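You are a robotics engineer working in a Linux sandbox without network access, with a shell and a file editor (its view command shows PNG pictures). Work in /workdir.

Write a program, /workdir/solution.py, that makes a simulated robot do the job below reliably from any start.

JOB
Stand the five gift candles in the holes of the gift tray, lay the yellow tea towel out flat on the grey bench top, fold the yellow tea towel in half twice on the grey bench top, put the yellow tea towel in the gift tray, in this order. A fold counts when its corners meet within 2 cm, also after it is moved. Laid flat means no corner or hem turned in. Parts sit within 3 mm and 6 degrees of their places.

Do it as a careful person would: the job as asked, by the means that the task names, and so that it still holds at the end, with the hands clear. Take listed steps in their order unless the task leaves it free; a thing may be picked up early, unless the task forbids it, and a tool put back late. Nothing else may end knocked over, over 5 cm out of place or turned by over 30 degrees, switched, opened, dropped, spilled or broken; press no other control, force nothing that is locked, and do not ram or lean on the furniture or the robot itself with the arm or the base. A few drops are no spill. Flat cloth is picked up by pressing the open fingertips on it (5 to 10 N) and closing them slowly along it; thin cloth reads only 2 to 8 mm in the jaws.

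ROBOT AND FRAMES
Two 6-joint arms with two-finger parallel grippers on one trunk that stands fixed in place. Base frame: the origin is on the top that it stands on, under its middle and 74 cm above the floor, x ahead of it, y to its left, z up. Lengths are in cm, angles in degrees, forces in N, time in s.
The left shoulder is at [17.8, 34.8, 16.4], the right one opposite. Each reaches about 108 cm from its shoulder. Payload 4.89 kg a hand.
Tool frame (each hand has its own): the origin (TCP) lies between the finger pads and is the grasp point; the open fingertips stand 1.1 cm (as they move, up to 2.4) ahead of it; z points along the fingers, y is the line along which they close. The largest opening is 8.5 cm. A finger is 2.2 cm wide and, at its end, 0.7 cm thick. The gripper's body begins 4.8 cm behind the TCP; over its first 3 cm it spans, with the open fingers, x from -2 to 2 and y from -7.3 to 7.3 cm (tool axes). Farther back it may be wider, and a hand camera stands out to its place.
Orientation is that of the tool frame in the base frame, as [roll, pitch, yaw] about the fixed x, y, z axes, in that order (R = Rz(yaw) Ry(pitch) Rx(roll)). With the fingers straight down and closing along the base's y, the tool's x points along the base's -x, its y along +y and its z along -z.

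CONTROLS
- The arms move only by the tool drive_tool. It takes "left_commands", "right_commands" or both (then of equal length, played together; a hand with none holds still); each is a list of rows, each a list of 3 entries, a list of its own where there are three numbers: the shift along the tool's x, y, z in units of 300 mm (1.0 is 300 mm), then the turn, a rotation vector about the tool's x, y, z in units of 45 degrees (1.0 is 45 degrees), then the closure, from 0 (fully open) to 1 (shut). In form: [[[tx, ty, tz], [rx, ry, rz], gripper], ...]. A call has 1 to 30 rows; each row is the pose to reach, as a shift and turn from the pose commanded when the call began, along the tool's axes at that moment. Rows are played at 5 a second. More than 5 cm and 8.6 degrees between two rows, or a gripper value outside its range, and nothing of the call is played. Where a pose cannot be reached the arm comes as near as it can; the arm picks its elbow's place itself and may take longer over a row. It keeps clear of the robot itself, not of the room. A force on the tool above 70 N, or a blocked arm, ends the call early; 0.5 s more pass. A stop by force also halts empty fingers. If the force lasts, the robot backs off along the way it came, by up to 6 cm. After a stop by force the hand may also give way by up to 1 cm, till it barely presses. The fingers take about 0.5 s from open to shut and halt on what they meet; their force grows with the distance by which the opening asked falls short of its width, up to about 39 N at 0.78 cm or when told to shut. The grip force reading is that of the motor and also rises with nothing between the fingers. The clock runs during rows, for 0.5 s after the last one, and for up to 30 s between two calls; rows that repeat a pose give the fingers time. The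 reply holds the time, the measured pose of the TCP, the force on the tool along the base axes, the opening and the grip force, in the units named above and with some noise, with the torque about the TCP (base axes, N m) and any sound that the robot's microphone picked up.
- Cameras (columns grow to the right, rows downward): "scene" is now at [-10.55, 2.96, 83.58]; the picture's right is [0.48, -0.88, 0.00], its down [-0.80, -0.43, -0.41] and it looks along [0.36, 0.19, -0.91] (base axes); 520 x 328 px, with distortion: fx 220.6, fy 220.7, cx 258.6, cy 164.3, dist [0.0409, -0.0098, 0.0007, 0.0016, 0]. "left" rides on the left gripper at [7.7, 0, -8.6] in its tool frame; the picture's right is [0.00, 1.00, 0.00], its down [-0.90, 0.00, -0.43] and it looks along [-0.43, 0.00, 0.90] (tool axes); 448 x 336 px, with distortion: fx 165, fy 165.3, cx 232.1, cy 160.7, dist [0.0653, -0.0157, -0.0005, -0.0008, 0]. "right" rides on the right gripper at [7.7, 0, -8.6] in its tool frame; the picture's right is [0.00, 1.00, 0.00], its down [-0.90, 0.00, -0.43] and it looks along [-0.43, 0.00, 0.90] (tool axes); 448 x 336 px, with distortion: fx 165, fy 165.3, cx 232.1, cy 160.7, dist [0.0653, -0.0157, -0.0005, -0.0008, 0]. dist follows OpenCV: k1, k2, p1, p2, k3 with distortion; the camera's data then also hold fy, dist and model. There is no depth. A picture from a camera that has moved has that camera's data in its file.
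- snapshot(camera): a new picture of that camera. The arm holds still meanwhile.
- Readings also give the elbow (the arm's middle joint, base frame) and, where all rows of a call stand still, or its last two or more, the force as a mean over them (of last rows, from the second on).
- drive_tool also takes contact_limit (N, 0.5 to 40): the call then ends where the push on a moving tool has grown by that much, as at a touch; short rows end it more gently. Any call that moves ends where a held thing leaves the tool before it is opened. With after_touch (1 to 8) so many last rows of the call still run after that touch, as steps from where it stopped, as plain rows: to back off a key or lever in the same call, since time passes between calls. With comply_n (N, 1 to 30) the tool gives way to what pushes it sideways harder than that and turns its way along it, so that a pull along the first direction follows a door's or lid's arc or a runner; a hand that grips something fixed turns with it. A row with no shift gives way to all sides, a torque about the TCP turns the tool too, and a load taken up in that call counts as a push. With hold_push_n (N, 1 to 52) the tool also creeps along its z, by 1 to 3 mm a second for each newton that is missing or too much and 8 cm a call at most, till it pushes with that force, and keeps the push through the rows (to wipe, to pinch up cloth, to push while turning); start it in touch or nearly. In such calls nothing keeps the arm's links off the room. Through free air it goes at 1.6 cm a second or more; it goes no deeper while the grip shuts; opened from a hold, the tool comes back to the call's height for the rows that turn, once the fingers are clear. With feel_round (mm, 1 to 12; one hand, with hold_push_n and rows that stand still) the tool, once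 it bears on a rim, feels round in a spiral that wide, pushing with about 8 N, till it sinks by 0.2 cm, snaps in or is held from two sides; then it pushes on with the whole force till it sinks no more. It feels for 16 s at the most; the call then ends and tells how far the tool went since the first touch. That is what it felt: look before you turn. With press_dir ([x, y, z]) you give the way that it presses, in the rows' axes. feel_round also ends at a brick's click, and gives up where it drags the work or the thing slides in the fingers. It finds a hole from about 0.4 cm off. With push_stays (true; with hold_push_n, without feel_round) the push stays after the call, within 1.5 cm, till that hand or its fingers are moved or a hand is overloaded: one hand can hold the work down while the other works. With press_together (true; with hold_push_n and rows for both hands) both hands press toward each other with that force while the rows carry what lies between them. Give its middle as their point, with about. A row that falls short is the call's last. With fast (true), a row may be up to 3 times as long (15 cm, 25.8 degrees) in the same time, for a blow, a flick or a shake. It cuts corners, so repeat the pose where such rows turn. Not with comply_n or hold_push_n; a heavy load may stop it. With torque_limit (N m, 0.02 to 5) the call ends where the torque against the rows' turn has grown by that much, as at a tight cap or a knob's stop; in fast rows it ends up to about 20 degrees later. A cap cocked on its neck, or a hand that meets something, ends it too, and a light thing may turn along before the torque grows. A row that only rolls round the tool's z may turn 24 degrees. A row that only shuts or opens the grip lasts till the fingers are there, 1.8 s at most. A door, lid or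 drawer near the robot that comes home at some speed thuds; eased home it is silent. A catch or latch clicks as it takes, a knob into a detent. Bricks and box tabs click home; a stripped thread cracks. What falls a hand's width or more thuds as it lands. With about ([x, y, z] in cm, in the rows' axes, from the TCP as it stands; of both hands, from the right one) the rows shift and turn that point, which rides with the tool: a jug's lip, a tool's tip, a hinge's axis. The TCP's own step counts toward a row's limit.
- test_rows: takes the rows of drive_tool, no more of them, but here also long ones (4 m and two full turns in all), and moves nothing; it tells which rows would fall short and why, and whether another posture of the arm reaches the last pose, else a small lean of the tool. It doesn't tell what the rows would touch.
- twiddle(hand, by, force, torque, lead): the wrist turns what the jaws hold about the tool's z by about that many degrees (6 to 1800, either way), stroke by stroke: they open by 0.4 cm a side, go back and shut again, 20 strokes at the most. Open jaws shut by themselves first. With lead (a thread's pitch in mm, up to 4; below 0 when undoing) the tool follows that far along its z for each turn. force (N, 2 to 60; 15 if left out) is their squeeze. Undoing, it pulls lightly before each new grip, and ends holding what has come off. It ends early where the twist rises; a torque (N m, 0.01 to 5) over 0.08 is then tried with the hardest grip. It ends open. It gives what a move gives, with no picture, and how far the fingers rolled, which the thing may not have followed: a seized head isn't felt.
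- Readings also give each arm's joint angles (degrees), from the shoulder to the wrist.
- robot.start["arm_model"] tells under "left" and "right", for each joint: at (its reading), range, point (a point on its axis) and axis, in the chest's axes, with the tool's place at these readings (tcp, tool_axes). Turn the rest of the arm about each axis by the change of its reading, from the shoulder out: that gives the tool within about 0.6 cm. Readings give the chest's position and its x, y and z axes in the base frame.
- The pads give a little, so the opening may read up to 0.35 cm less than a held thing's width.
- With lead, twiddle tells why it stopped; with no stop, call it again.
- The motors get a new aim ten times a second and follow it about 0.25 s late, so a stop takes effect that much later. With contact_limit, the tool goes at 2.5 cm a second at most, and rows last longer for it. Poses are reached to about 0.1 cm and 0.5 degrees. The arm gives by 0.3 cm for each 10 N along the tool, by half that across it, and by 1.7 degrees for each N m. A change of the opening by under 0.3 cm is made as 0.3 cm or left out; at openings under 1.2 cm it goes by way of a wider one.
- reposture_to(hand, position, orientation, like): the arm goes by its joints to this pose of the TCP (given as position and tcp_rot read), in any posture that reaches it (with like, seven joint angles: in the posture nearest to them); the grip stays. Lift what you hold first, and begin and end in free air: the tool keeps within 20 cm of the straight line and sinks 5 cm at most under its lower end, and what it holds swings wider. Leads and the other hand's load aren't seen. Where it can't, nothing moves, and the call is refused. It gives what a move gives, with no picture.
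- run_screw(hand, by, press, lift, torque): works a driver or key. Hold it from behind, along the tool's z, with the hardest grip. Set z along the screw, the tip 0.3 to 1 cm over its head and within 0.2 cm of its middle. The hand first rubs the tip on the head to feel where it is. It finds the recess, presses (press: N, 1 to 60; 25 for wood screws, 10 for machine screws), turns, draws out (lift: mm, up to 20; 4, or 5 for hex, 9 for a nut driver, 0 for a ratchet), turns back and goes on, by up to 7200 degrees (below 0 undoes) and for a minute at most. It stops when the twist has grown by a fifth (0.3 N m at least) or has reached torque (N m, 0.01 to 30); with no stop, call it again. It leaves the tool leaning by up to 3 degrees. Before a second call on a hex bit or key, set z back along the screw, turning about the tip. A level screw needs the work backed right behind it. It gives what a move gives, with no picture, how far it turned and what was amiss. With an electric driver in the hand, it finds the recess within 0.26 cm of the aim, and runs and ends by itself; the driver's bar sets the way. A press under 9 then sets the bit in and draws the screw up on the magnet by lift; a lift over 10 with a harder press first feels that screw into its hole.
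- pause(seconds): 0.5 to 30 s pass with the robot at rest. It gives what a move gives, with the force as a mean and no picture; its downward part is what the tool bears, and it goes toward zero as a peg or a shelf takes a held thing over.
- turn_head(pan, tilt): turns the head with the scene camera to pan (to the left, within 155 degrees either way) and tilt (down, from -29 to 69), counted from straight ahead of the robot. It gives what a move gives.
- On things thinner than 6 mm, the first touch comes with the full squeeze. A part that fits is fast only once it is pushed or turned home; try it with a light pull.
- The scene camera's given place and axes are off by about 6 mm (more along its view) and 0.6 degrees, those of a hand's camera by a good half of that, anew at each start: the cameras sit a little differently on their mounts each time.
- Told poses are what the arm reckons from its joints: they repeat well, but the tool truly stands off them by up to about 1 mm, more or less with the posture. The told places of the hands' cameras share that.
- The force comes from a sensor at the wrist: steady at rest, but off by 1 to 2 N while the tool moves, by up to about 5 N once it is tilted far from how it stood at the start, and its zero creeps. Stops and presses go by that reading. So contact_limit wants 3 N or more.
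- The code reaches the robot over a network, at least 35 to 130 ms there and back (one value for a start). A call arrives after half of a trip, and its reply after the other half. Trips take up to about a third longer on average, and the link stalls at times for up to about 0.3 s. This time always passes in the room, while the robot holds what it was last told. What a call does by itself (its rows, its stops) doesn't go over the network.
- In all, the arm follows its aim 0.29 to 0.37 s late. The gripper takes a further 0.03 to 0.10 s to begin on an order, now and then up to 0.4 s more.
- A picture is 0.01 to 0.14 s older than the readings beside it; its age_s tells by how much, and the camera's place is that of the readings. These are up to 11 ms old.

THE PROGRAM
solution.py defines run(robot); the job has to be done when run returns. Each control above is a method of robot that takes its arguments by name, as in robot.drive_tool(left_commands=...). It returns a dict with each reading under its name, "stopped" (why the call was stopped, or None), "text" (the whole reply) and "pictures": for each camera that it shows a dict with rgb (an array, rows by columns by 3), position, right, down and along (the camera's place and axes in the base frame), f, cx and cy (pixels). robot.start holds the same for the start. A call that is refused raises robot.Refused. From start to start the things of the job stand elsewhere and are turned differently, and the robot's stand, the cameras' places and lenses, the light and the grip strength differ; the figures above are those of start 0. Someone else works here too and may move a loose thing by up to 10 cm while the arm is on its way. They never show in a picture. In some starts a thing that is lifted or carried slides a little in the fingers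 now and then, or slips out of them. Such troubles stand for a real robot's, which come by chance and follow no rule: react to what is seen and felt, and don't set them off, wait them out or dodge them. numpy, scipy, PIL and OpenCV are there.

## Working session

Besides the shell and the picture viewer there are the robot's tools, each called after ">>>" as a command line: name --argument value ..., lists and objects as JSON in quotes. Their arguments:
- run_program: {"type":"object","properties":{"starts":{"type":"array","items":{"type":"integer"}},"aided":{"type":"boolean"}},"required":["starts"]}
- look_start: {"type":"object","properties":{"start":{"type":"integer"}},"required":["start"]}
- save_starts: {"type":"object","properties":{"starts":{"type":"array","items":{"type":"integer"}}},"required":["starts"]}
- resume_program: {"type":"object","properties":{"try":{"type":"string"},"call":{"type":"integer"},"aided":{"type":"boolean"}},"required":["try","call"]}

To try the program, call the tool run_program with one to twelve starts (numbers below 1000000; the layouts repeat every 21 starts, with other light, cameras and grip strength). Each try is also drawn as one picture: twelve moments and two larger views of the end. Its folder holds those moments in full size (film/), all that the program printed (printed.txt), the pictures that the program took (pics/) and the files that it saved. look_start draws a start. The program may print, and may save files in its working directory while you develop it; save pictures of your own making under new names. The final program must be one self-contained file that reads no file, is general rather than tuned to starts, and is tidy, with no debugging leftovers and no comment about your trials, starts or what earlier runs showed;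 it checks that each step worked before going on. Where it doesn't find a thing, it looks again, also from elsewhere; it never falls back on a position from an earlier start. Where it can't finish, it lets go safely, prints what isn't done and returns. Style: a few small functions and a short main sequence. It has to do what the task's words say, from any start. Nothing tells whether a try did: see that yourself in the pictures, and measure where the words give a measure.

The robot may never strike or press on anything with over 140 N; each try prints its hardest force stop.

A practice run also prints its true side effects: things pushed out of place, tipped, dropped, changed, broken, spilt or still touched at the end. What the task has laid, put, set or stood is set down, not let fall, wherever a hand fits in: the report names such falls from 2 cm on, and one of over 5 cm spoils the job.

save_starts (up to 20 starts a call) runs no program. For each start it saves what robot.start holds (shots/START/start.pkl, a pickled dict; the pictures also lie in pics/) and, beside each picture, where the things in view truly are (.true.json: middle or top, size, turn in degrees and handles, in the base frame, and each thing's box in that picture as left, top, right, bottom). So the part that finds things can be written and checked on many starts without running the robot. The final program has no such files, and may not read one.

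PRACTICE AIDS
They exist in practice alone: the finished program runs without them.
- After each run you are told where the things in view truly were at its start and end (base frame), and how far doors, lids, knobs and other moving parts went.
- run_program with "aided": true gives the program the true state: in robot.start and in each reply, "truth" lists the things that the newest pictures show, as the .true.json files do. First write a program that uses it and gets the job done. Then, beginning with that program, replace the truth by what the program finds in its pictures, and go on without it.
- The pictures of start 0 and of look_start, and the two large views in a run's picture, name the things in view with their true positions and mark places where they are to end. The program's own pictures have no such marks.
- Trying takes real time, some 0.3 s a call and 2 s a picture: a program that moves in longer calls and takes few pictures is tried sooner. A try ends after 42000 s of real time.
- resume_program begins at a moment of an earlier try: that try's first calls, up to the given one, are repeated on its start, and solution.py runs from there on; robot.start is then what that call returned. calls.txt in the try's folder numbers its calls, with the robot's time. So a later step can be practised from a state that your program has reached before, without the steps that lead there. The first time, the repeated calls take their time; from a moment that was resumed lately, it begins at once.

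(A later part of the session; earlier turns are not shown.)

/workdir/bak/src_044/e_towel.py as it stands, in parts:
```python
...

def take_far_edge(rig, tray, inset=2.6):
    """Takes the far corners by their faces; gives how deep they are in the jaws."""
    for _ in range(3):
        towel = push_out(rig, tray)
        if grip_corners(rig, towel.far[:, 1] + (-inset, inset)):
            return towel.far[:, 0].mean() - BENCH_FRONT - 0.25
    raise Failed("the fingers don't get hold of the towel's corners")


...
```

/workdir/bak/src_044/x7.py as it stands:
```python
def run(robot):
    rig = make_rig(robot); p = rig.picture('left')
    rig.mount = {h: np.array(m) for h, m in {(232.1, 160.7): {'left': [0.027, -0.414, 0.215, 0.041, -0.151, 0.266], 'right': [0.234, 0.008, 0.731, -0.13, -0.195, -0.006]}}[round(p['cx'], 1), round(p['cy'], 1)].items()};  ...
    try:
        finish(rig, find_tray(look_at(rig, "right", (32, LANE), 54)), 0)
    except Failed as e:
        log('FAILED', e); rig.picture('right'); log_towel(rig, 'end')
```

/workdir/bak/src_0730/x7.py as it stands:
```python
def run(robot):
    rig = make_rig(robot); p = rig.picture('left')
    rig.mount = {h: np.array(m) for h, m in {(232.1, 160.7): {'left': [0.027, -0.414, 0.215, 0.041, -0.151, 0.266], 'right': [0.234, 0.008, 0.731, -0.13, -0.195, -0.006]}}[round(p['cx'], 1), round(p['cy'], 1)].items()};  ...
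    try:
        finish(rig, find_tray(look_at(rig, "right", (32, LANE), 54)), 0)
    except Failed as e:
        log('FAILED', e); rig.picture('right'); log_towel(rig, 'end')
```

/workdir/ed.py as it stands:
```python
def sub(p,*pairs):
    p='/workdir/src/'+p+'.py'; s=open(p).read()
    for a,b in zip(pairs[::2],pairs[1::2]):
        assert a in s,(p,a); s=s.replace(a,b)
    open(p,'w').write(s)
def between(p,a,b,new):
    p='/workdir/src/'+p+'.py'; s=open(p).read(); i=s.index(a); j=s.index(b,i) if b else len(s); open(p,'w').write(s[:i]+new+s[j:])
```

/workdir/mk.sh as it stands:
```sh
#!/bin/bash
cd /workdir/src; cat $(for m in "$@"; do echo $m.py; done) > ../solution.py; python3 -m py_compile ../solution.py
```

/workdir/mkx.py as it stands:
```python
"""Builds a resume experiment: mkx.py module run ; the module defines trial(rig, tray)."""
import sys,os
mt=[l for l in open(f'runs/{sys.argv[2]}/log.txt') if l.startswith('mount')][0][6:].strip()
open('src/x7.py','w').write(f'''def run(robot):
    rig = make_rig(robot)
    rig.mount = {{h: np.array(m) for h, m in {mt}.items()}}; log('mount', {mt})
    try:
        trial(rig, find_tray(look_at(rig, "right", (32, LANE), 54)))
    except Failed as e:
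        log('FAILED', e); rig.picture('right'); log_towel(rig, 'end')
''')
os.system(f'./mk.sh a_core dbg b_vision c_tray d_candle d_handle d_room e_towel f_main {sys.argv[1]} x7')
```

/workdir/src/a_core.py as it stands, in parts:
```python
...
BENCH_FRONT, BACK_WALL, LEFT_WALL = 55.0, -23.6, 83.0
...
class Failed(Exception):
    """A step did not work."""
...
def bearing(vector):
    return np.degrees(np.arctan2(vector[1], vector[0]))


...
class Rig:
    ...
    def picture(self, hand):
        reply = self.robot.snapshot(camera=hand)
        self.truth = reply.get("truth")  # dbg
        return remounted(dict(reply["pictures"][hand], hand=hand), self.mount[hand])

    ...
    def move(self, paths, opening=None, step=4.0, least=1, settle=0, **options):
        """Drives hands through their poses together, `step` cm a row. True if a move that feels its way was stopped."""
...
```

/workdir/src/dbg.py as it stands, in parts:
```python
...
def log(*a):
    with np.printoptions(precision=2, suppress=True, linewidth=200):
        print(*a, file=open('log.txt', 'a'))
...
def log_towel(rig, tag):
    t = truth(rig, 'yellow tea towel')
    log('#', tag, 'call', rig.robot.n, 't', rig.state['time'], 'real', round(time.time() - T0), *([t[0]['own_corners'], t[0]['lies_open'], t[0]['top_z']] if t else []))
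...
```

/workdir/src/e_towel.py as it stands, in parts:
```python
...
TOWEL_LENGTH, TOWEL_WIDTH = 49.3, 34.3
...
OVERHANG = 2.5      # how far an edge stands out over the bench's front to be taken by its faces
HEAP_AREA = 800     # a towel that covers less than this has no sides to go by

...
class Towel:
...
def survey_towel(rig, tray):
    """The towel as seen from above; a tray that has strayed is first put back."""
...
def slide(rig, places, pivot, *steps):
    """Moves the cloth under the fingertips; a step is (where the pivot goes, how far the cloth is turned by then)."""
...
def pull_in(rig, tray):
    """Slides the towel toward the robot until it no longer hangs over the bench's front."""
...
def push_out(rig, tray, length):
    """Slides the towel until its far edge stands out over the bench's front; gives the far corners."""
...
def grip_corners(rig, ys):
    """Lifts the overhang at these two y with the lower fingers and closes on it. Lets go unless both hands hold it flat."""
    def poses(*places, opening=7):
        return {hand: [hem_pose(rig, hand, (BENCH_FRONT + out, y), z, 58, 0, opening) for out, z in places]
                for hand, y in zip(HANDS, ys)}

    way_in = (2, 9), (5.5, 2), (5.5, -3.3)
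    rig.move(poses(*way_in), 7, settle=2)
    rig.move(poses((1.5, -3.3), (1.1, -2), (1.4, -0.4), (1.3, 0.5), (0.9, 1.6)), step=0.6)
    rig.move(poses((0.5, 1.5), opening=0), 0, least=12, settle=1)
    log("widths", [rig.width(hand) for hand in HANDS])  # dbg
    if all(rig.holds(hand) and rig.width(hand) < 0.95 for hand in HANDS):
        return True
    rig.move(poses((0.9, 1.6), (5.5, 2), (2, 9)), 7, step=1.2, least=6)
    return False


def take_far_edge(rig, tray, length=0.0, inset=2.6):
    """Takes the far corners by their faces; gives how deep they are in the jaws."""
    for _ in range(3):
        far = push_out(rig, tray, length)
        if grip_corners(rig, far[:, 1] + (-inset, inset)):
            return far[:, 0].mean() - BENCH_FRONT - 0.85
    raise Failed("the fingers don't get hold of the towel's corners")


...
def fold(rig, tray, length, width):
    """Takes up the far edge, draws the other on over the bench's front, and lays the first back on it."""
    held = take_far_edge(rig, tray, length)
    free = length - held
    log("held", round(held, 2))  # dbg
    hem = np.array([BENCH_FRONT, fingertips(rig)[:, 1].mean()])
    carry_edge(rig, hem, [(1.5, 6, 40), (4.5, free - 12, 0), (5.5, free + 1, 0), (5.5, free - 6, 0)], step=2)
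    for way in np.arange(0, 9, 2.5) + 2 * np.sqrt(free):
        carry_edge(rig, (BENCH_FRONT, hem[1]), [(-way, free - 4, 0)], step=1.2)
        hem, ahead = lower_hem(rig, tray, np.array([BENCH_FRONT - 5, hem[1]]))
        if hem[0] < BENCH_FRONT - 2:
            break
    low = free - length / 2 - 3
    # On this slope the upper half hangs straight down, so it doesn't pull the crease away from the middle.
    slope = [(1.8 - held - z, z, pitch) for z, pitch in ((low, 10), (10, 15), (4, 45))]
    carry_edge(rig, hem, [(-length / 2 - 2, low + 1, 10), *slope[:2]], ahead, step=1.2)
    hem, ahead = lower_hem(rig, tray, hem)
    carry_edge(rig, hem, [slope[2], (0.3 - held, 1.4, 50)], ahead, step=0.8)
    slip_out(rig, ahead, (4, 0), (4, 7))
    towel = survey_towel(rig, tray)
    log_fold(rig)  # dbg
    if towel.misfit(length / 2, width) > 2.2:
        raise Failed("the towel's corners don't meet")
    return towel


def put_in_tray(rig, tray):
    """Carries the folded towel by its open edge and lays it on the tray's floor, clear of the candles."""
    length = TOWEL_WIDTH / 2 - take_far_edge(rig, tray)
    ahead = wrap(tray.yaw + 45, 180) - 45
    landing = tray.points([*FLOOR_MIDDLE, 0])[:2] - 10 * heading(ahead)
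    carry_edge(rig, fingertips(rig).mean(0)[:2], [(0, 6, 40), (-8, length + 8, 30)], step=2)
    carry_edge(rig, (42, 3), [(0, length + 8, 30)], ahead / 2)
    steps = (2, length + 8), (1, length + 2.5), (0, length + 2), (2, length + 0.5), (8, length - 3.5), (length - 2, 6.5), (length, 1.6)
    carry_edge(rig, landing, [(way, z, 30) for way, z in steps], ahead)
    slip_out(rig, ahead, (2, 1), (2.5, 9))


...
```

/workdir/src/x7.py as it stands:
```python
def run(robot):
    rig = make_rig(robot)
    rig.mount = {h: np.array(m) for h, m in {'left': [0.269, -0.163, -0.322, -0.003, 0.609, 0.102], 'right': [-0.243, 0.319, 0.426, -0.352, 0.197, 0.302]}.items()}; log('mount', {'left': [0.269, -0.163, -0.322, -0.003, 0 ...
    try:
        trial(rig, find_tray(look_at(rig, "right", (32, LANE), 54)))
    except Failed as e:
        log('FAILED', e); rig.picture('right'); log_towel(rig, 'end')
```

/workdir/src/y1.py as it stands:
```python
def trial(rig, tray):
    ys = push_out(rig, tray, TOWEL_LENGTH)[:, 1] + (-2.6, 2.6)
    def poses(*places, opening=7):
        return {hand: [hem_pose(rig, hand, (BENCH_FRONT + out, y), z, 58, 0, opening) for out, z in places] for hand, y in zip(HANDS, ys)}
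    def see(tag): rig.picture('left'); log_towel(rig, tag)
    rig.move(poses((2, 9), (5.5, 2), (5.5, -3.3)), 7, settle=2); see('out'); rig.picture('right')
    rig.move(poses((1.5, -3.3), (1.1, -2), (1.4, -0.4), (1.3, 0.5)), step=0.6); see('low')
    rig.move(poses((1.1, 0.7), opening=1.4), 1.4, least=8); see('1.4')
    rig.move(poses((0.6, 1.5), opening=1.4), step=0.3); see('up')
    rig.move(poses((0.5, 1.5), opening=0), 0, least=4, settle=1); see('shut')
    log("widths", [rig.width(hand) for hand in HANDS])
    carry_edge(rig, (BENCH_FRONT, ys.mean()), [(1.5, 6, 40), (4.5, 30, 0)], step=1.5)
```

>>> resume_program --try "044_start115" --call 415 --aided true

```text
start 115: the program ran to its end; ended at 1052 s after 26 calls; force stops 0; side effects: gs towel is still touched; picture: runs/054_start115/film.png
truly, at the start (base frame, cm): gift tray middle [26.8, 16.3, 1.5], turned 12.0 degrees; gift candle middle [48.6, 44.0, 3.5], turned 86.0 degrees; gift candle middle [41.8, 52.4, 1.9], turned -7.0 degrees; gift candle middle [37.2, 38.1, 3.0], turned -165.0 degrees; gift candle middle [30.1, 42.2, 3.5], turned -142.0 degrees; gift candle middle [17.5, 56.4, 1.9], turned -115.0 degrees; yellow tea towel middle [40.4, -10.0, 2.1], its own corners [[28.6, -13.4, 0.1], [36.1, -7.0, 0.1], [37.3, -2.3, 0.1], [55.2, -20.2, 0.1]], 25% lying open; grey bench top top [15.7, -10.4, 0.0], turned -90.0 degrees; gift tray top [23.9, 15.7, 0.5], turned 12.0 degrees; green t-shirt middle [15.7, 69.3, 3.6], its own corners (two of the hem, then the upper outer ends) [[23.6, 69.0, 0.3], [16.1, 67.1, 0.2], [13.8, 79.3, 0.1], [21.6, 62.2, 0.3]], the middle of its top edge [6.3, 74.6, 0.2], 18% lying open
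truly, at the end (base frame, cm): gift tray middle [33.9, 21.0, 1.5], turned 0.0 degrees; gift candle middle [45.4, 21.1, 3.1], turned 28.0 degrees; gift candle middle [45.4, 14.8, 3.1], turned 92.0 degrees; gift candle middle [45.3, 27.2, 3.1], turned -177.0 degrees; gift candle middle [45.4, 8.6, 3.1], turned -67.0 degrees; yellow tea towel middle [50.0, -16.2, 10.5], its own corners [[31.9, 1.2, 1.4], [31.4, -32.5, 1.2], [59.6, -33.9, 31.2], [59.6, -0.4, 32.0]], 61% lying open; grey bench top top [15.7, -10.4, 0.0], turned -90.0 degrees; gift tray top [31.0, 21.0, 0.5], turned 0.0 degrees; tealight pack middle [49.2, -46.8, 1.0], turned 93.0 degrees; birthday candle pack middle [41.4, -46.8, 0.9], turned 93.0 degrees; matchbox middle [33.8, -46.8, 0.8], turned 93.0 degrees
truly, parts that move: green mailer right inner wall turns from 90 (shut) to 0 (open) degrees: 0 at the start, 0 to 0 on the way, 0 at the end; green mailer right wall top turns from 90 (shut) to 0 (open) degrees: 0 at the start, 0 to 0 on the way, 0 at the end; green mailer right outer wall turns from 90 (shut) to 0 (open) degrees: -0 at the start, -0 to -0 on the way, -0 at the end; green mailer right front ear turns from 90 (shut) to 0 (open) degrees: -0 at the start, -0 to -0 on the way, -0 at the end; green mailer right back ear turns from 90 (shut) to 0 (open) degrees: 0 at the start, 0 to 0 on the way, 0 at the end
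```

```bash
cd /workdir && cat > lg.sh <<'EOF'
for r in "$@"; do echo == $r; grep '^#\|^widths\|^depth\|FAIL' runs/$r*/log.txt | sed 's/ t [0-9.]* real [0-9]*//' | cut -c1-150 | tail -9; done
EOF
sh lg.sh 054; python3 mkx.py y1 044_start107
```

```text
== 054
# survey call 13 [[9.1, 0.3, 1.4], [9.3, -33.6, 1.1], [57.3, -34.2, 0.3], [57.6, -0.2, 1.3]] 0.98 1.4
# out call 15 [[9.1, 0.3, 1.4], [9.3, -33.6, 1.1], [57.3, -34.2, 0.3], [57.6, -0.2, 1.3]] 0.98 1.4
# low call 18 [[9.1, 0.3, 1.4], [9.3, -33.6, 1.1], [57.2, -34.1, 1.4], [57.2, -0.3, 2.2]] 0.98 2.2
# 1.4 call 20 [[9.1, 0.3, 1.4], [9.3, -33.6, 1.1], [56.8, -34.2, 1.6], [57.1, -0.4, 2.5]] 0.98 2.5
# up call 22 [[9.1, 0.3, 1.4], [9.3, -33.6, 1.1], [56.2, -34.0, 2.7], [56.3, -0.7, 3.5]] 0.97 3.5
# shut call 24 [[9.1, 0.3, 1.4], [9.3, -33.6, 1.1], [56.6, -33.9, 2.3], [57.2, -0.4, 2.6]] 0.97 2.6
widths [0.19, 0.17]
# carry call 26 [[31.9, 1.2, 1.4], [31.4, -32.5, 1.2], [59.6, -33.9, 31.2], [59.6, -0.4, 32.0]] 0.61 32.0
depth [2.] [1.3]
```

>>> resume_program --try "044_start107" --call 372 --aided true

```text
start 107: the program ran to its end; ended at 896 s after 26 calls; force stops 0; side effects: gs towel is still touched; picture: runs/055_start107/film.png
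truly, at the start (base frame, cm): gift tray middle [30.7, 19.1, 1.5], turned -105.0 degrees; gift candle middle [50.9, 45.2, 3.5], turned 90.0 degrees; gift candle middle [44.1, 45.1, 3.5], turned 90.0 degrees; gift candle middle [37.3, 45.1, 3.5], turned 90.0 degrees; gift candle middle [30.1, 53.2, 1.9], turned -1.0 degrees; gift candle middle [23.7, 45.0, 3.5], turned 90.0 degrees; yellow tea towel middle [41.7, -6.7, 2.3], its own corners [[31.6, -13.7, 0.1], [36.7, -5.9, 0.1], [41.2, -0.9, 3.3], [57.3, -9.4, -0.8]], 22% lying open; grey bench top top [15.7, -10.4, 0.0], turned -90.0 degrees; gift tray top [31.5, 21.9, 0.5], turned -105.0 degrees; green t-shirt middle [15.7, 69.3, 3.6], its own corners (two of the hem, then the upper outer ends) [[23.6, 69.0, 0.3], [16.1, 67.1, 0.2], [13.8, 79.3, 0.1], [21.6, 62.2, 0.3]], the middle of its top edge [6.3, 74.6, 0.2], 18% lying open; candle board middle [37.3, 45.1, 0.5], turned 90.0 degrees
truly, at the end (base frame, cm): gift tray middle [34.3, 20.0, 1.5], turned -90.0 degrees; gift candle middle [34.2, 8.4, 3.1], turned -17.0 degrees; gift candle middle [28.0, 8.5, 3.1], turned -28.0 degrees; gift candle middle [40.4, 8.4, 3.1], turned -39.0 degrees; gift candle middle [21.8, 8.5, 3.1], turned -43.0 degrees; gift candle middle [46.7, 8.4, 3.1], turned -87.0 degrees; yellow tea towel middle [50.3, -16.3, 10.8], its own corners [[59.5, 0.4, 32.2], [59.6, -32.5, 32.3], [31.9, -33.5, 0.3], [31.4, 0.5, 0.1]], 60% lying open; grey bench top top [15.7, -10.4, 0.0], turned -90.0 degrees; gift tray top [34.4, 22.9, 0.5], turned -90.0 degrees; tealight pack middle [49.2, -46.8, 1.0], turned 93.0 degrees; birthday candle pack middle [41.4, -46.8, 0.9], turned 93.0 degrees; matchbox middle [33.8, -46.8, 0.8], turned 93.0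 degrees
truly, parts that move: green mailer right inner wall turns from 90 (shut) to 0 (open) degrees: 0 at the start, 0 to 0 on the way, 0 at the end; green mailer right wall top turns from 90 (shut) to 0 (open) degrees: 0 at the start, 0 to 0 on the way, 0 at the end; green mailer right front ear turns from 90 (shut) to 0 (open) degrees: -0 at the start, -0 to -0 on the way, -0 at the end; green mailer right outer wall turns from 90 (shut) to 0 (open) degrees: -0 at the start, -0 to -0 on the way, -0 at the end; green mailer right back ear turns from 90 (shut) to 0 (open) degrees: 0 at the start, 0 to 0 on the way, 0 at the end
```

```bash
cd /workdir && sh lg.sh 055; python3 mkx.py y1 044_start124
```

```text
== 055
# survey call 13 [[57.0, 1.0, -1.7], [57.0, -33.0, -1.9], [9.1, -33.2, 0.3], [8.8, 1.1, 0.1]] 0.97 0.6
# out call 15 [[57.0, 1.0, -1.7], [57.0, -33.0, -1.9], [9.1, -33.2, 0.3], [8.8, 1.1, 0.1]] 0.97 0.6
# low call 18 [[57.1, 0.9, 2.3], [56.9, -32.9, 2.0], [9.1, -33.2, 0.3], [8.8, 1.1, 0.1]] 0.99 3.0
# 1.4 call 20 [[58.2, -0.4, 2.3], [58.0, -32.6, 2.0], [9.1, -33.2, 0.3], [8.8, 1.1, 0.1]] 0.99 2.3
# up call 22 [[57.2, 0.1, 3.3], [57.6, -32.4, 2.8], [9.1, -33.2, 0.3], [8.8, 1.1, 0.1]] 0.98 3.3
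# shut call 24 [[57.2, 0.4, 2.6], [57.4, -32.5, 2.8], [9.1, -33.2, 0.3], [8.8, 1.1, 0.1]] 0.98 2.8
widths [0.2, 0.2]
# carry call 26 [[59.5, 0.4, 32.2], [59.6, -32.5, 32.3], [31.9, -33.5, 0.3], [31.4, 0.5, 0.1]] 0.6 32.3
depth [2.2] [2.3]
```

>>> resume_program --try "044_start124" --call 287 --aided true

```text
start 124: the program ran to its end; ended at 701 s after 26 calls; force stops 0; side effects: gs towel is still touched; picture: runs/056_start124/film.png
truly, at the start (base frame, cm): gift tray middle [26.0, 16.8, 1.5], turned 15.0 degrees; gift candle middle [50.7, 45.8, 3.5], turned 94.0 degrees; gift candle middle [44.3, 40.2, 3.5], turned -161.0 degrees; gift candle middle [37.7, 43.1, 3.5], turned 93.0 degrees; gift candle middle [30.9, 42.8, 3.5], turned 93.0 degrees; gift candle middle [24.2, 40.7, 3.5], turned -63.0 degrees; yellow tea towel middle [33.1, -8.8, 2.0], its own corners [[22.0, -13.9, 0.1], [28.0, -6.8, 0.1], [34.6, -2.7, 2.3], [50.2, -16.4, 0.1]], 25% lying open; grey bench top top [15.7, -10.4, 0.0], turned -90.0 degrees; gift tray top [23.2, 16.1, 0.5], turned 15.0 degrees; candle board middle [37.7, 43.1, 0.5], turned 93.0 degrees
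truly, at the end (base frame, cm): gift tray middle [33.9, 21.1, 1.5], turned 0.0 degrees; gift candle middle [45.4, 21.1, 3.1], turned 66.0 degrees; gift candle middle [45.3, 27.4, 3.1], turned 161.0 degrees; gift candle middle [45.5, 15.0, 3.1], turned 55.0 degrees; gift candle middle [45.4, 8.7, 3.1], turned -66.0 degrees; yellow tea towel middle [50.2, -16.4, 10.7], its own corners [[31.6, -33.9, 0.1], [31.7, 0.5, 0.1], [59.5, 0.8, 31.7], [59.5, -31.6, 30.3]], 61% lying open; grey bench top top [15.7, -10.4, 0.0], turned -90.0 degrees; gift tray top [31.0, 21.0, 0.5], turned 0.0 degrees; tealight pack middle [49.2, -46.8, 1.0], turned 93.0 degrees; birthday candle pack middle [41.4, -46.8, 0.9], turned 93.0 degrees; matchbox middle [33.8, -46.8, 0.8], turned 93.0 degrees
truly, parts that move: green mailer right inner wall turns from 90 (shut) to 0 (open) degrees: 0 at the start, 0 to 0 on the way, 0 at the end; green mailer right wall top turns from 90 (shut) to 0 (open) degrees: 0 at the start, 0 to 0 on the way, 0 at the end; green mailer right front ear turns from 90 (shut) to 0 (open) degrees: -0 at the start, -0 to -0 on the way, -0 at the end; green mailer right outer wall turns from 90 (shut) to 0 (open) degrees: -0 at the start, -0 to -0 on the way, -0 at the end
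```

```bash
cd /workdir && sh lg.sh 056
```

```text
== 056
# survey call 13 [[8.8, -33.9, 0.1], [8.6, 0.6, 0.1], [57.6, 1.1, -0.6], [56.7, -32.8, -1.8]] 0.98 0.6
# out call 15 [[8.8, -33.9, 0.1], [8.6, 0.6, 0.1], [57.6, 1.1, -0.6], [56.7, -32.8, -1.8]] 0.98 0.6
# low call 18 [[8.8, -33.9, 0.1], [8.6, 0.6, 0.1], [57.6, 1.0, 1.2], [56.8, -32.8, 1.5]] 0.99 2.8
# 1.4 call 20 [[8.8, -33.9, 0.1], [8.6, 0.6, 0.1], [57.5, 0.9, 1.6], [56.1, -31.8, 0.9]] 0.99 2.2
# up call 22 [[8.8, -33.9, 0.1], [8.6, 0.6, 0.1], [56.9, 0.8, 2.7], [55.7, -31.9, 1.7]] 0.99 3.0
# shut call 24 [[8.8, -33.9, 0.1], [8.6, 0.6, 0.1], [57.0, 0.7, 2.5], [55.7, -31.6, 1.5]] 0.99 2.5
widths [0.17, 0.2]
# carry call 26 [[31.6, -33.9, 0.1], [31.7, 0.5, 0.1], [59.5, 0.8, 31.7], [59.5, -31.6, 30.3]] 0.61 31.8
depth [1.7] [0.3]
```

```bash
cd /workdir && grep -n "def push_out" -A16 bak/src_044/e_towel.py; cat > po.py <<'EOF'
import glob,re,sys,numpy as np
np.set_printoptions(precision=1,suppress=True,linewidth=200,sign=' ')
for r in sorted(glob.glob('runs/'+sys.argv[1])):
    L=open(r+'/log.txt').read().split('\n'); S=[]; on=False
    for i,l in enumerate(L):
        if l.startswith('STAGE flat'): on=True
        if l.startswith('# survey') and '[[' in l:
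            c=np.array(eval(re.search(r'(\[\[.*\]\])',l)[1])); s=np.array([[float(v) for v in m.split()] for m in re.findall(r'\[(.*?)\]',L[i+1])])
            S.append((c,s))
        if l.startswith('widths') and on:
            (c0,s0),(c1,s1)=S[-2:]
            d=[x for x in L[i:i+30] if x.startswith('depth')][:1]
            o=np.lexsort((-c1[:,1].round(0)//20,c1[:,0]<53))
            print(r[14:],'seen',s0[:2,0],'>',s1[:2,0],'near moved',(s1-s0)[2:,0],'true moved',(c1-c0)[o,0],'far',c1[o][c1[o,0]>53][:,[0,2]].ravel(),*d)
EOF
python3 po.py '044*'
```

```text
187:def push_out(rig, tray):
188-    """Slides the towel until its far edge stands out over the bench's front."""
189-    for _ in range(4):
190-        towel = survey_towel(rig, tray)
191-        left, right = towel.far
192-        if abs(towel.far[:, 0] - BENCH_FRONT - OVERHANG + 0.3).max() < 0.9 and abs(left[1] + 1.5) < 4.5:
193-            return towel
194-        goal = (BENCH_FRONT + OVERHANG + 0.1, np.clip(left[1], -2, 1.5))
195-        places = {"left": np.minimum(left - (8, 3), (BENCH_FRONT, -1.5)), "right": right - (8, -3)}
196-        slide(rig, places, left, (goal, 90 - bearing(left - right)))
197-    raise Failed("the towel does not slide to the bench's edge")
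198-
199-
200-def turn_folded(rig, towel):
201-    """Gives the once folded towel a quarter turn."""
202-    slide(rig, {"left": towel.middle + (-8, 11), "right": towel.middle + (8, -11)}, towel.middle,
203-          ((38, -19), -20), ((38, -19), -50), ((BENCH_FRONT - TOWEL_WIDTH / 2, -13), -90 - towel.skew))
105 seen [ 55.   54.8] > [ 57.1  57.6] near moved [ 2.2  1.8] true moved [ 2.1  2.7  2.3  2.7] far [57.3  0.2 57.8 -0.4]
105 seen [ 56.9  58.1] > [ 56.9  57.7] near moved [ 0.1  0.2] true moved [-0.4 -0.3  0.   0. ] far [ 57.1   0.1  57.5   0.2]
105 seen [ 50.2  51.3] > [ 57.1  57.9] near moved [ 6.9  6.3] true moved [ 6.3  6.2  6.2  6.3] far [ 57.8   0.2  57.5   0.4  57.5   0.6  57.    0.1]
107 seen [ 56.4  56.2] > [ 56.6  56.8] near moved [ 1.2  0.6] true moved [ 0.1  0.2  1.2  1.4] far [57.  -2.1 57.  -2.3]
107 seen [ 55.   54.4] > [ 57.6  58. ] near moved [ 2.6  2.8] true moved [ 3.2  3.   3.   3.1] far [57.3  0.1 58.2 -0.6]
107 seen [ 54.   51.7] > [ 57.6  57.8] near moved [ 3.6  6. ] true moved [ 5.9  5.8  5.7  5.6] far [ 56.5   0.2  57.6   0.2  57.1   0.3  57.8   0.4]
107 seen [ 55.2  54.2] > [ 57.5  58. ] near moved [ 1.2  2.1] true moved [ 2.4  3.3  0.1  2.9] far [57.8 -0.1 57.8  1.3]
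107 seen [ 55.4  55.2] > [ 57.4  58. ] near moved [ 2.2  2.4] true moved [ 2.4  2.3  2.3  2.4] far [ 57.7   0.9  57.2   0.6]
107 seen [ 53.1  51.4] > [ 57.6  58. ] near moved [ 4.7  6.2] true moved [ 6.1  6.1  6.   6.1] far [ 57.6   1.4  56.7   0.3  57.3   0.3  57.3   1.2]
108 seen [ 55.4  55.8] > [ 57.4  57.2] near moved [ 1.8  2. ] true moved [ 2.   1.7  2.   1.7] far [57.4 -0.4 57.6 -0.5]
108 seen [ 55.   55.2] > [ 57.4  57.8] near moved [ 2.4  2.2] true moved [ 2.3  2.2  2.4  2.4] far [ 57.5   0.1  57.5   0. ]
108 seen [ 51.4  51.2] > [ 57.8  57.8] near moved [ 6.2  6.2] true moved [ 6.3  6.2  6.2  6.2] far [ 57.    0.1  57.5   0.5  57.6   0.3  57.6   0.1]
110 seen [ 55.8  55.6] > [ 57.6  57.2] near moved [ 1.8  1.8] true moved [ 1.7  1.8  1.6  1.9] far [57.4 -0.2 57.4 -0.7]
110 seen [ 55.4  55.2] > [ 57.6  57.6] near moved [ 2.2  2.2] true moved [ 2.3  2.3  2.2  2.3] far [ 57.5   0.2  57.    0.3]
110 seen [ 51.9  52.9] > [ 57.6  57.8] near moved [ 5.9  4.7] true moved [ 4.5  4.6  4.6  4.6] far [ 57.5   0.5  56.2   0.1  57.5   0.3  57.    0.6]
111 seen [ 54.7  56. ] > [ 57.8  57.4] near moved [ 2.7  1. ] true moved [ 2.7  1.5  2.8  1.4] far [ 57.6   0.6  57.5   0. ]
111 seen [ 55.2  55.6] > [ 57.6  57.4] near moved [ 2.4  2. ] true moved [ 1.9  1.9  2.   1.9] far [ 56.9   0.9  57.3   0.1]
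111 seen [ 52.5  52. ] > [ 57.6  57.8] near moved [ 5.2  5.6] true moved [ 5.5  5.5  5.5  5.5] far [ 57.3   1.2  56.9   0.   57.3   0.2  57.4   0.5]
113 seen [ 54.8  54.6] > [ 56.8  57.6] near moved [ 2.4  2.4] true moved [ 2.3  2.9  2.3  2.9] far [57.3 -0.8 57.5 -0.1]
113 seen [ 55.4  55.4] > [ 57.6  57.6] near moved [ 2.2  2. ] true moved [ 2.1  2.2  2.1  2.2] far [ 57.2   0.   56.9   0.4]
113 seen [ 52.4  52.2] > [ 57.8  57.8] near moved [ 5.2  5.2] true moved [ 5.3  5.3  5.2  5.3] far [ 57.2   0.2  57.3   0.4  56.9   0.6  57.1   0.1]
115 seen [ 56.   55.3] > [ 57.4  56.9] near moved [ 1.4  1.3] true moved [ 1.4  1.7  1.5  1.5] far [ 57.    1.4  57.    0.1]
115 seen [ 55.2  55.6] > [ 57.4  57.4] near moved [ 2.2  2. ] true moved [ 1.7  2.1  1.9  1.9] far [57.3 -0.4 57.1  1.8]
115 seen [ 52.4  52.4] > [ 57.6  57.4] near moved [ 5.2  5.2] true moved [ 5.2  5.1  5.1  5.1] far [ 57.2   0.3  57.4   0.2  56.8   0.1  57.2   2.1]
118 seen [ 54.7  55.6] > [ 57.6  57.6] near moved [ 2.7  1.5] true moved [ 2.8  1.6  2.7  1.8] far [57.3  0.1 57.1 -0.6]
118 seen [ 55.4  55.2] > [ 57.5  57.8] near moved [ 2.2  2.4] true moved [ 2.3  2.4  2.4  2.4] far [57.3 -0.3 57.4  0.4]
118 seen [ 53.3  51.9] > [ 57.6  58. ] near moved [ 4.2  5.6] true moved [ 5.7  5.6  5.6  5.6] far [ 57.5   0.3  57.3   0.5  57.2   0.7  57.2   0.1]
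120 seen [ 57.4  56. ] > [ 57.5  56.6] near moved [ 0.7  1.2] true moved [ 0.1  0.2  0.8  1.5] far [57.8 -0.7 56.6 -2.6]
120 seen [ 55.6  55.8] > [ 57.4  57.6] near moved [ 1.8  1.6] true moved [ 1.7  1.6  1.6  1.6] far [ 56.9   0.1  57.4   0.3]
120 seen [ 52.7  52.3] > [ 57.6  58. ] near moved [ 5.   5.1] true moved [ 5.3  5.2  5.2  5.2] far [ 58.    0.2  57.1   0.5  57.1   0.6  57.    0.2]
121 seen [ 55.   54.6] > [ 57.   57.6] near moved [ 1.8  2.2] true moved [ 2.2  3.   2.1  2.5] far [57.4 -0.8 57.8 -0.4]
121 seen [ 55.2  55. ] > [ 57.6  57.6] near moved [ 2.4  2.4] true moved [ 2.4  2.4  2.4  2.4] far [57.5 -0.2 57.5 -0.1]
121 seen [ 51.6  51.2] > [ 57.6  57.8] near moved [ 6.2  6.2] true moved [ 6.4  6.4  6.3  6.3] far [ 57.7   0.2  57.6   0.5  57.4   0.6  57.1   0.1]
123 seen [ 57.6  56.2] > [ 57.8  56.8] near moved [ 0.6  0.8] true moved [ 0.3  0.3  0.7  1.3] far [58.1 -0.5 56.9 -2.3]
123 seen [ 55.   55.2] > [ 57.6  57.4] near moved [ 2.4  2.2] true moved [ 2.2  2.3  2.2  2.2] far [ 57.3   0.   57.2   0.2]
123 seen [ 52.3  50.9] > [ 57.6  57.8] near moved [ 5.3  6.7] true moved [ 6.6  6.6  6.6  6.6] far [ 57.3   0.2  57.5   0.4  57.5   0.7  56.7   0.1]
124 seen [ 55.4  55.2] > [ 57.4  56.6] near moved [ 2.  2.] true moved [ 2.   1.9  2.   2.3] far [57.4 -0.1 56.9 -0.9]
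124 seen [ 55.6  56. ] > [ 57.6  57.4] near moved [ 1.8  1.4] true moved [ 1.4  1.5  1.4  1.5] far [ 56.9   0.   57.    0.2]
124 seen [ 52.  52.] > [ 57.6  57.8] near moved [ 5.8  5.6] true moved [ 5.4  5.4  5.4  5.4] far [ 57.3   0.2  57.2   0.5  57.5   0.7  54.9   0.2]
```

```bash
cd /workdir && for s in 107 120 123 110 124; do echo == $s; awk '/STAGE flat/{exit} {print}' runs/044_start$s/log.txt | grep "^# survey\|^spread\|^misfit" | tail -6 | sed 's/ t [0-9.]* real [0-9]*//' | cut -c1-140; done; awk '/STAGE flat/{exit} {print}' runs/044_start120/log.txt | tail -22 | cut -c1-150
```

```text
== 107
# survey call 322 [[11.1, 1.8, 0.5], [8.5, -32.6, 0.4], [51.9, -35.7, 0.1], [54.8, -2.1, 0.5]] 0.93 1.6
# survey call 330 [[14.0, -0.9, 0.5], [13.2, -35.1, 0.4], [56.9, -36.0, 0.0], [57.8, -2.0, 0.3]] 0.93 1.6
# survey call 347 [[55.7, 1.2, -10.4], [55.6, -33.2, -10.2], [17.8, -32.8, 0.4], [18.0, 1.1, 0.2]] 0.79 0.6
# survey call 355 [[55.6, 1.2, 0.1], [55.6, -32.8, 0.1], [6.3, -32.9, 0.3], [6.3, 1.5, 0.3]] 1.0 0.7
# survey call 361 [[55.6, 1.2, 0.1], [55.6, -32.8, 0.1], [6.3, -32.9, 0.3], [6.3, 1.5, 0.3]] 1.0 0.7
misfit [-0.29 -0.1   0.1   0.51] [0.57 0.29 0.29 0.57] 0.24
== 120
# survey call 247 [[57.6, -32.4, -0.4], [57.3, 1.5, -0.3], [12.8, 2.1, 0.1], [9.1, -31.1, 1.8]] 0.97 2.3
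# survey call 264 [[17.4, -33.0, 0.1], [18.2, 1.2, 0.1], [58.6, 0.6, -10.7], [55.2, -33.4, -9.7]] 0.8 0.5
# survey call 272 [[6.1, -33.1, 0.1], [6.9, 1.4, 0.1], [56.2, 0.7, 0.1], [55.7, -33.5, 0.1]] 1.0 0.6
# survey call 280 [[5.4, -32.8, 0.1], [6.4, 1.6, 0.1], [55.7, 0.6, 0.1], [55.0, -33.5, 0.1]] 1.0 0.7
# survey call 286 [[5.4, -32.8, 0.1], [6.4, 1.6, 0.1], [55.7, 0.6, 0.1], [55.0, -33.5, 0.1]] 1.0 0.7
misfit [-0.15 -0.09 -0.26  0.31] [0.25 0.19 0.43 0.69] 0.15
== 123
# survey call 249 [[57.7, -32.4, -0.5], [57.4, 1.3, -0.6], [15.0, 2.2, 1.6], [13.4, -31.7, 0.4]] 0.93 1.7
# survey call 266 [[17.3, -32.6, 0.1], [19.3, 1.3, 0.1], [56.4, -1.0, -12.3], [55.1, -34.6, -10.0]] 0.78 0.6
# survey call 274 [[6.0, -33.1, 0.1], [7.8, 1.5, 0.1], [57.1, -1.4, 1.3], [55.5, -35.0, 0.1]] 1.0 1.3
# survey call 282 [[5.3, -33.0, 0.1], [7.2, 1.5, 0.1], [56.4, -1.4, 1.3], [54.7, -35.0, 0.1]] 1.0 1.3
# survey call 288 [[5.3, -33.0, 0.1], [7.2, 1.5, 0.1], [56.5, -1.2, 0.9], [54.8, -35.0, 0.1]] 1.0 0.9
misfit [ 0.05 -0.14  0.01  0.35] [0.14 0.53 0.42 0.54] 0.16
== 110
# survey call 314 [[3.3, -4.0, 0.2], [5.2, -27.6, 0.1], [53.8, -33.7, 0.1], [52.7, 0.6, 0.8]] 0.9 5.1
# survey call 322 [[8.0, 0.8, 0.3], [8.4, -31.4, 0.1], [57.0, -33.7, -1.1], [57.7, 0.2, -0.2]] 0.98 1.8
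# survey call 339 [[56.4, 2.0, -10.6], [55.6, -32.2, -10.3], [17.4, -32.6, 0.1], [17.2, 1.1, 0.1]] 0.79 0.8
# survey call 347 [[55.7, 1.9, 0.1], [55.6, -32.2, 0.1], [6.2, -33.1, 0.1], [6.1, 1.3, 0.1]] 1.0 0.8
# survey call 353 [[55.7, 1.9, 0.1], [55.6, -32.2, 0.1], [6.2, -33.1, 0.1], [6.1, 1.3, 0.1]] 1.0 0.8
misfit [ 0.51  0.46 -0.29  0.51] [0.29 0.27 0.46 0.7 ] 0.34
== 124
# survey call 237 [[57.7, -32.4, -0.3], [57.4, 1.4, -0.2], [11.8, 2.1, 0.1], [9.1, -30.8, 1.8]] 0.97 1.9
# survey call 254 [[17.6, -33.0, 0.1], [17.9, 1.1, 0.1], [57.7, 1.2, -10.5], [55.0, -32.7, -9.7]] 0.8 0.6
# survey call 262 [[6.1, -33.1, 0.1], [6.5, 1.5, 0.1], [55.7, 1.1, 0.1], [55.6, -32.8, 0.1]] 1.0 0.7
# survey call 270 [[5.4, -32.8, 0.1], [6.1, 1.8, 0.1], [55.4, 1.0, 0.1], [55.0, -32.9, 0.1]] 1.0 0.7
# survey call 276 [[5.4, -32.8, 0.1], [6.1, 1.8, 0.1], [55.4, 1.0, 0.1], [55.0, -32.9, 0.1]] 1.0 0.6
misfit [-0.12  0.12 -0.1   0.51] [0.44 0.29 0.42 0.58] 0.32
   . 274 t=628.4 right [ 13.45 -15.84   3.56   0.1    0.     0.1 ] F [0.7, 0.8, -0.2] w 5.4 0.0
   !! margin right -0.4 [ 13.45 -15.84   3.56   0.1    0.     0.1 ]
   . 275 t=630.9 right [ 13.48 -15.79   2.1    0.1    0.1    0.  ] F [-2.7, -0.3, 13.8] w 5.51 3.3
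   . 276 t=632.1 right [ 12.83 -15.53   2.13  -0.1   -0.     0.1 ] F [3.2, -0.6, 9.0] w 5.43 1.4
   . 277 t=634.4 right [ 12.62 -15.57   7.84   9.83  17.05   0.07] F [0.7, 0.5, -0.9] w 6.61 0.1
   . 278 t=636.1 left [45.95 26.01 22.06  0.    0.1  -0.1 ] F [0.2, -0.1, -0.1] w 3.04 0.0
   . 279 t=640.3 right [ 53.45 -15.63  42.91  25.     0.22  -0.13] F [-0.3, -0.6, 0.3] w 8.51 0.0
  contrast 0.72
# survey call 280 t 640.3 real 1087 [[5.4, -32.8, 0.1], [6.4, 1.6, 0.1], [55.7, 0.6, 0.1], [55.0, -33.5, 0.1]] 1.0 0.7
  area 1701 [55.48  0.56] [ 54.77 -33.66] [6.47 1.86] [  5.56 -32.73]
   . 281 t=643.3 left [ 50.65  -4.45  10.39  -0.14   0.14 -45.1 ] F [-0.2, 0.4, 0.2] w 0.0 27.5
   . 281 t=643.3 right [ 49.72 -28.66  10.4    0.07  -0.21  45.  ] F [0.3, 1.0, 0.2] w 0.0 27.2
   . 282 t=650.1 left [ 55.09   0.3    9.64  -0.14  -0.   -45.  ] F [-0.2, 0.1, -0.2] w 0.0 27.1
   . 282 t=650.1 right [ 54.41 -33.34   9.59  -0.14   0.28  45.  ] F [0.3, 0.8, -0.8] w 0.0 27.6
   . 283 t=651.0 left [ 55.08   0.31  10.39  -0.14  -0.   -45.  ] F [0.2, 0.0, -0.3] w 0.0 27.1
   . 283 t=651.0 right [ 54.41 -33.33  10.44  -0.14   0.28  45.  ] F [0.4, 1.0, -0.3] w 0.0 27.5
   . 284 t=654.0 left [45.89 25.94 22.14  0.2   0.    0.3 ] F [-0.2, -0.7, -0.1] w 0.0 27.6
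   . 285 t=657.2 right [ 53.38 -15.75  43.    25.2   -0.03  -0.28] F [-0.3, -0.6, 0.1] w 0.0 27.3
  contrast 0.72
# survey call 286 t 657.2 real 1106 [[5.4, -32.8, 0.1], [6.4, 1.6, 0.1], [55.7, 0.6, 0.1], [55.0, -33.5, 0.1]] 1.0 0.7
  area 1703 [55.6   0.56] [ 54.77 -33.47] [6.46 1.86] [  5.57 -32.74]
misfit [-0.15 -0.09 -0.26  0.31] [0.25 0.19 0.43 0.69] 0.15
```

```bash
cd /workdir && for r in runs/044_start{105,107,108,110,111,113,118,120} runs/051* runs/052*; do echo == $r; n=$(grep -n "^# carry" $r/log.txt | tail -1 | cut -d: -f1); sed -n "$((n-2)),$((n+4))p" $r/log.txt | grep -v "^depth\|^# slip" | sed 's/ t [0-9.]* real [0-9]*//; s/ t=[0-9.]*//' | cut -c1-130; done
```

```text
== runs/044_start105
   . 362 left [  46.53   11.06    3.73    0.02  -30.2  -180.35] F [-0.6, 1.5, 1.6] w 0.52 4.6
   . 362 right [ 27.09  11.06   3.87  -0.05 -30.5   -0.1 ] F [-0.8, 1.0, 4.9] w 0.44 30.3
# carry call 363 [[24.8, 10.8, 4.3], [24.9, 11.0, 4.1], [25.2, 11.0, 4.2], [24.5, 11.3, 3.1]] 0.24 4.3
   . 364 left [  46.49   12.47    4.36    0.02  -30.2  -180.35] F [-1.1, 0.7, 1.4] w 3.04 0.1
   . 364 right [ 27.09  12.38   4.38   0.01 -29.9   -0.58] F [-0.8, -0.1, 0.1] w 3.04 0.0
   . 366 left [  46.55   10.33    5.39   -0.43  -30.4  -180.22] F [-0.5, 1.5, 0.7] w 3.04 0.0
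== runs/044_start107
   . 862 left [  44.16   16.71    3.78   -0.48  -29.6  -180.32] F [-0.8, -0.2, 5.1] w 0.44 27.4
   . 862 right [ 24.52  16.8    3.95  -0.3  -30.    -0.37] F [3.6, 2.4, 1.5] w 0.44 28.7
# carry call 863 [[22.5, 16.7, 4.4], [21.9, 17.2, 3.0], [22.4, 16.8, 3.8], [22.6, 16.8, 4.1]] 0.24 4.4
   . 864 left [  44.16   18.08    4.39   -0.14  -29.7  -180.07] F [0.4, -0.8, 0.2] w 3.0 0.0
   . 864 right [ 24.51  18.09   4.4   -0.21 -29.9   -0.4 ] F [3.7, 1.8, -3.2] w 3.0 0.1
   . 866 left [  44.22   16.03    5.41   -0.19  -29.7  -180.17] F [0.5, -0.5, 0.4] w 3.0 0.1
== runs/044_start108
   . 367 left [  43.94   11.29    3.87   -0.29  -30.   -180.15] F [-1.3, 3.8, 9.5] w 0.4 40.7
   . 367 right [ 24.43  11.4    3.97  -0.21 -30.5   -0.4 ] F [-0.9, -2.5, 6.6] w 0.43 41.0
# carry call 368 [[21.8, 11.7, 3.0], [22.7, 11.6, 3.9], [22.5, 11.4, 3.9], [22.6, 11.4, 3.7]] 0.24 4.3
   . 369 left [  43.93   12.63    4.31   -0.38  -29.9  -180.12] F [-0.2, 1.2, 0.6] w 3.04 0.0
   . 369 right [ 24.46  12.78   4.28  -0.21 -29.7   -0.4 ] F [-0.1, -3.2, -1.3] w 3.04 0.1
   . 371 left [  43.93   10.63    5.5     0.08  -29.7  -180.25] F [0.0, 1.2, 1.3] w 3.04 0.1
== runs/044_start110
   . 447 left [ 45.49  30.73   3.72  30.1   -0.32 -90.6 ] F [-1.4, 1.5, 2.8] w 0.48 22.5
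   . 447 right [45.2  11.12  3.77 30.1  -0.2  89.83] F [0.0, 0.4, 5.1] w 0.53 22.6
# carry call 448 [[45.0, 9.6, 3.9], [44.4, 8.9, 2.1], [45.0, 9.1, 3.2], [44.8, 9.0, 3.2]] 0.24 3.9
   . 449 left [ 44.17  30.74   4.31  30.1   -0.32 -90.6 ] F [-0.3, 1.4, -0.7] w 2.99 0.3
   . 449 right [43.83 11.16  4.37 30.2  -0.32 89.4 ] F [0.0, -0.5, 0.2] w 2.99 0.1
   . 451 left [ 46.09  30.71   5.39  30.1   -0.32 -90.6 ] F [-0.9, 1.7, -0.5] w 2.99 0.1
== runs/044_start111
   . 445 left [  46.9    11.14    3.95    0.09  -30.3  -180.03] F [-2.1, 1.1, 6.8] w 0.4 45.4
   . 445 right [ 27.12  11.24   3.93  -0.16 -30.4   -0.3 ] F [-0.5, 1.4, 7.4] w 0.4 43.3
# carry call 446 [[25.2, 11.3, 4.2], [24.8, 11.5, 3.3], [25.1, 11.3, 3.8], [25.3, 11.2, 4.1]] 0.24 4.3
   . 447 left [  46.84   12.47    4.37   -0.26  -29.8  -180.5 ] F [-1.2, -0.7, -0.3] w 3.0 0.0
   . 447 right [ 27.09  12.52   4.32   0.02 -30.    -0.35] F [-0.6, -0.3, 0.3] w 3.04 0.1
   . 449 left [  46.96   10.46    5.67    0.18  -30.2  -180.05] F [-1.0, 0.1, -0.6] w 3.0 0.1
== runs/044_start113
   . 412 left [ 39.01  30.78   3.77  29.5   -0.15 -90.3 ] F [-0.2, -0.8, 3.9] w 0.41 37.1
   . 412 right [38.78 11.16  3.78 29.4   0.31 89.8 ] F [-3.3, 0.0, 7.4] w 0.44 36.4
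# carry call 413 [[38.8, 8.7, 3.7], [38.8, 8.9, 3.9], [38.6, 8.9, 3.8], [38.7, 8.7, 3.3]] 0.24 4.1
   . 414 left [ 37.69  30.82   4.31  29.6    0.13 -90.15] F [1.4, -1.0, -1.2] w 3.04 0.0
   . 414 right [37.47 11.05  4.27 29.9  -0.18 90.05] F [0.8, -0.6, 1.0] w 2.99 0.1
   . 416 left [ 39.64  30.78   5.38  29.7    0.13 -90.15] F [0.8, -0.9, -0.9] w 3.04 0.1
== runs/044_start118
   . 359 left [  46.17   11.42    3.79   -0.06  -30.2  -179.52] F [-1.1, -2.7, 2.1] w 0.55 4.6
   . 359 right [ 26.31  11.26   3.77   0.09 -30.1   -0.03] F [-0.5, 0.0, 3.1] w 0.43 26.8
# carry call 360 [[24.1, 11.1, 3.9], [24.2, 11.3, 3.9], [24.6, 11.3, 4.0], [24.7, 11.3, 3.4]] 0.25 4.0
   . 361 left [  46.15   12.76    4.4    -0.29  -30.1  -180.15] F [0.1, -1.8, 0.8] w 3.0 0.0
   . 361 right [ 26.29  12.61   4.3    0.18 -30.    -0.05] F [0.0, -1.0, 1.7] w 3.04 0.1
   . 363 left [  46.25   10.8     5.45    0.38  -30.3  -179.88] F [-0.6, -1.8, 0.1] w 3.0 0.1
== runs/044_start120
   . 388 left [  45.56   11.26    3.92    0.34  -30.2  -179.75] F [-2.2, 0.3, 7.3] w 0.49 33.8
   . 388 right [ 26.25  11.24   3.96   0.29 -30.3    0.15] F [-0.9, -1.2, 7.5] w 0.46 34.0
# carry call 389 [[24.7, 10.9, 4.5], [24.3, 11.4, 3.9], [24.5, 11.4, 4.0], [23.9, 11.4, 3.3]] 0.24 4.5
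   . 390 left [  45.55   12.69    4.38    0.18  -30.   -180.05] F [0.1, -0.4, -0.1] w 3.0 0.4
   . 390 right [ 26.2   12.59   4.34  -0.05 -29.8   -0.1 ] F [0.6, -0.7, 0.4] w 3.04 0.1
   . 392 left [  45.43   10.58    5.55   -0.32  -30.4  -180.02] F [-0.7, -0.1, -0.5] w 3.0 0.0
== runs/051_start115
   . 100 left [ 37.76  30.79   4.12  29.1   -0.22 -89.82] F [0.1, -0.4, 4.7] w 0.43 40.3
   . 100 right [37.84 11.21  4.1  29.7   0.17 90.53] F [-3.4, 4.1, 14.7] w 0.41 34.4
# carry call 101 [[37.2, 9.2, 3.3], [37.2, 9.3, 3.2], [37.4, 9.8, 3.3], [36.0, 11.2, 1.5]] 0.24 3.4
   . 102 left [ 37.75  30.81   4.01  28.7   -0.22 -89.82] F [0.1, -1.2, 1.9] w 0.55 3.9
   . 102 right [37.79 11.19  4.11 29.9   0.13 90.65] F [0.3, 0.2, 0.7] w 0.79 0.2
   !! stopped in row 1 (left hand): the force on the tool passed its limit at 70 N (the readings are from after the stop); the com
== runs/052_start107
   . 88 left [  44.28   16.43    4.02   -0.24  -29.1  -180.27] F [-2.6, 5.9, 10.5] w 0.48 8.3
   . 88 right [ 24.51  16.52   3.92  -0.23 -29.4   -0.05] F [5.4, 4.8, 4.3] w 0.48 7.1
# carry call 89 [[22.7, 17.1, 3.2], [22.3, 16.8, 3.0], [22.6, 16.9, 3.2], [22.9, 16.8, 3.4]] 0.25 3.4
   . 90 left [  44.31   17.76    4.33    0.47  -29.8  -179.91] F [0.0, 0.5, -0.2] w 2.96 0.1
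   . 90 right [ 24.48  17.81   4.37  -0.25 -30.1   -0.27] F [4.6, 0.6, -3.5] w 3.0 0.7
```

```bash
cd /workdir && PYTHONPATH=/workdir python3 - <<'EOF'
from ed import *
between('e_towel','def push_out','def turn_folded','''def push_out(rig, tray):
    """Slides the towel until its far edge stands out over the bench's front; gives the far corners.

    The way is measured while the edge lies on the bench: once it stands out it may droop, and seem to fall short.
    """
    for _ in range(3):
        left, right = pull_in(rig, tray).far
        goal = (BENCH_FRONT + OVERHANG, np.clip(left[1], -2, 1.5))
        places = {"left": np.minimum(left - (8, 3), (BENCH_FRONT, -1.5)), "right": right - (8, -3)}
        slide(rig, places, left, (goal, 90 - bearing(left - right)))
        far = survey_towel(rig, tray).far
        if abs(far[:, 0] - goal[0] + 0.4).max() < 1.3 and abs(far[0, 1] + 1.5) < 4.5:
            return far
    raise Failed("the towel does not slide to the bench's edge")


''')
sub('e_towel','''    rig.move(poses((1.5, -3.3), (1.1, -2), (1.4, -0.4), (1.3, 0.5), (0.9, 1.6)), step=0.6)
    rig.move(poses((0.5, 1.5), opening=0), 0, least=12, settle=1)
''','''    rig.move(poses((1.5, -3.3), (1.1, -2), (1.4, -0.4), (1.3, 0.5)), step=0.6)
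    rig.picture("right"); log_towel(rig, "low")  # dbg
    rig.move(poses((1.1, 0.7), (0.7, 1.5), opening=1.4), 1.4, least=7)
    rig.move(poses((0.6, 1.5), opening=0), 0, least=4, settle=1)
    rig.picture("right"); log_towel(rig, "shut")  # dbg
''','''def take_far_edge(rig, tray, length=0.0, inset=2.6):
    """Takes the far corners by their faces; gives how deep they are in the jaws."""
    for _ in range(3):
        far = push_out(rig, tray, length)
        if grip_corners(rig, far[:, 1] + (-inset, inset)):
            return far[:, 0].mean() - BENCH_FRONT - 0.85
''','''def take_far_edge(rig, tray, inset=2.6):
    """Takes the far corners by their faces."""
    for _ in range(3):
        if grip_corners(rig, push_out(rig, tray)[:, 1] + (-inset, inset)):
            return
''','''    held = take_far_edge(rig, tray, length)
    free = length - held
    log("held", round(held, 2))  # dbg
''','''    take_far_edge(rig, tray)
    free = length - HELD
''','1.8 - held - z','1.8 - HELD - z','0.3 - held, 1.4','0.3 - HELD, 1.4',
'''    length = TOWEL_WIDTH / 2 - take_far_edge(rig, tray)
''','''    take_far_edge(rig, tray)
    length = TOWEL_WIDTH / 2 - HELD
''','(length, 1.6)','(length - 0.3, 2.4)',
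'''HEAP_AREA = 800 ''','''HELD = 1.6          # how deep such an edge then lies in the jaws
HEAP_AREA = 800 ''','((BENCH_FRONT - TOWEL_WIDTH / 2, -13)','((BENCH_FRONT - TOWEL_WIDTH / 2 - 1.5, -13)')
EOF
grep -n "held\|return.*BENCH_FRONT" bak/src_044/e_towel.py; grep -h "^held" runs/044*/log.txt | tr '\n' ' '; grep -h "^depth" runs/044*/log.txt | grep -v "[0-9.] .*\] \[" | sort | uniq | tr '\n' ' '
python3 mkx.py y2 044_start124
```

```text
254:        return {hand: [hem_pose(rig, hand, (BENCH_FRONT + out, y), z, 50, 0, opening) for out, z in places]
273:            return towel.far[:, 0].mean() - BENCH_FRONT - 0.25
416:    """The middle of the hem that lies under the held one, and the bearing square to it."""
425:    held = take_far_edge(rig, tray)
426:    free = length - held
427:    log("held", round(held, 2))  # dbg
437:    slope = [(1.8 - held - z, z, pitch) for z, pitch in ((low, 10), (10, 15), (4, 45))]
440:    carry_edge(rig, hem, [slope[2], (0.3 - held, 1.4, 50)], ahead, step=0.8)
held 2.13 held 2.08 held 1.45 held 2.56 held 2.52 held 2.46 held 2.06 held 2.35 held 2.16 held 2.36 held 2.34 held 2.25 held 1.95 held 2.35 held 1.92 held 2.16 held 2.32 held 2.45 held 1.85 held 2.25 held 2.05 held 2.36 held 2.05 held 2.25 held 1.75 held 2.25 
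```

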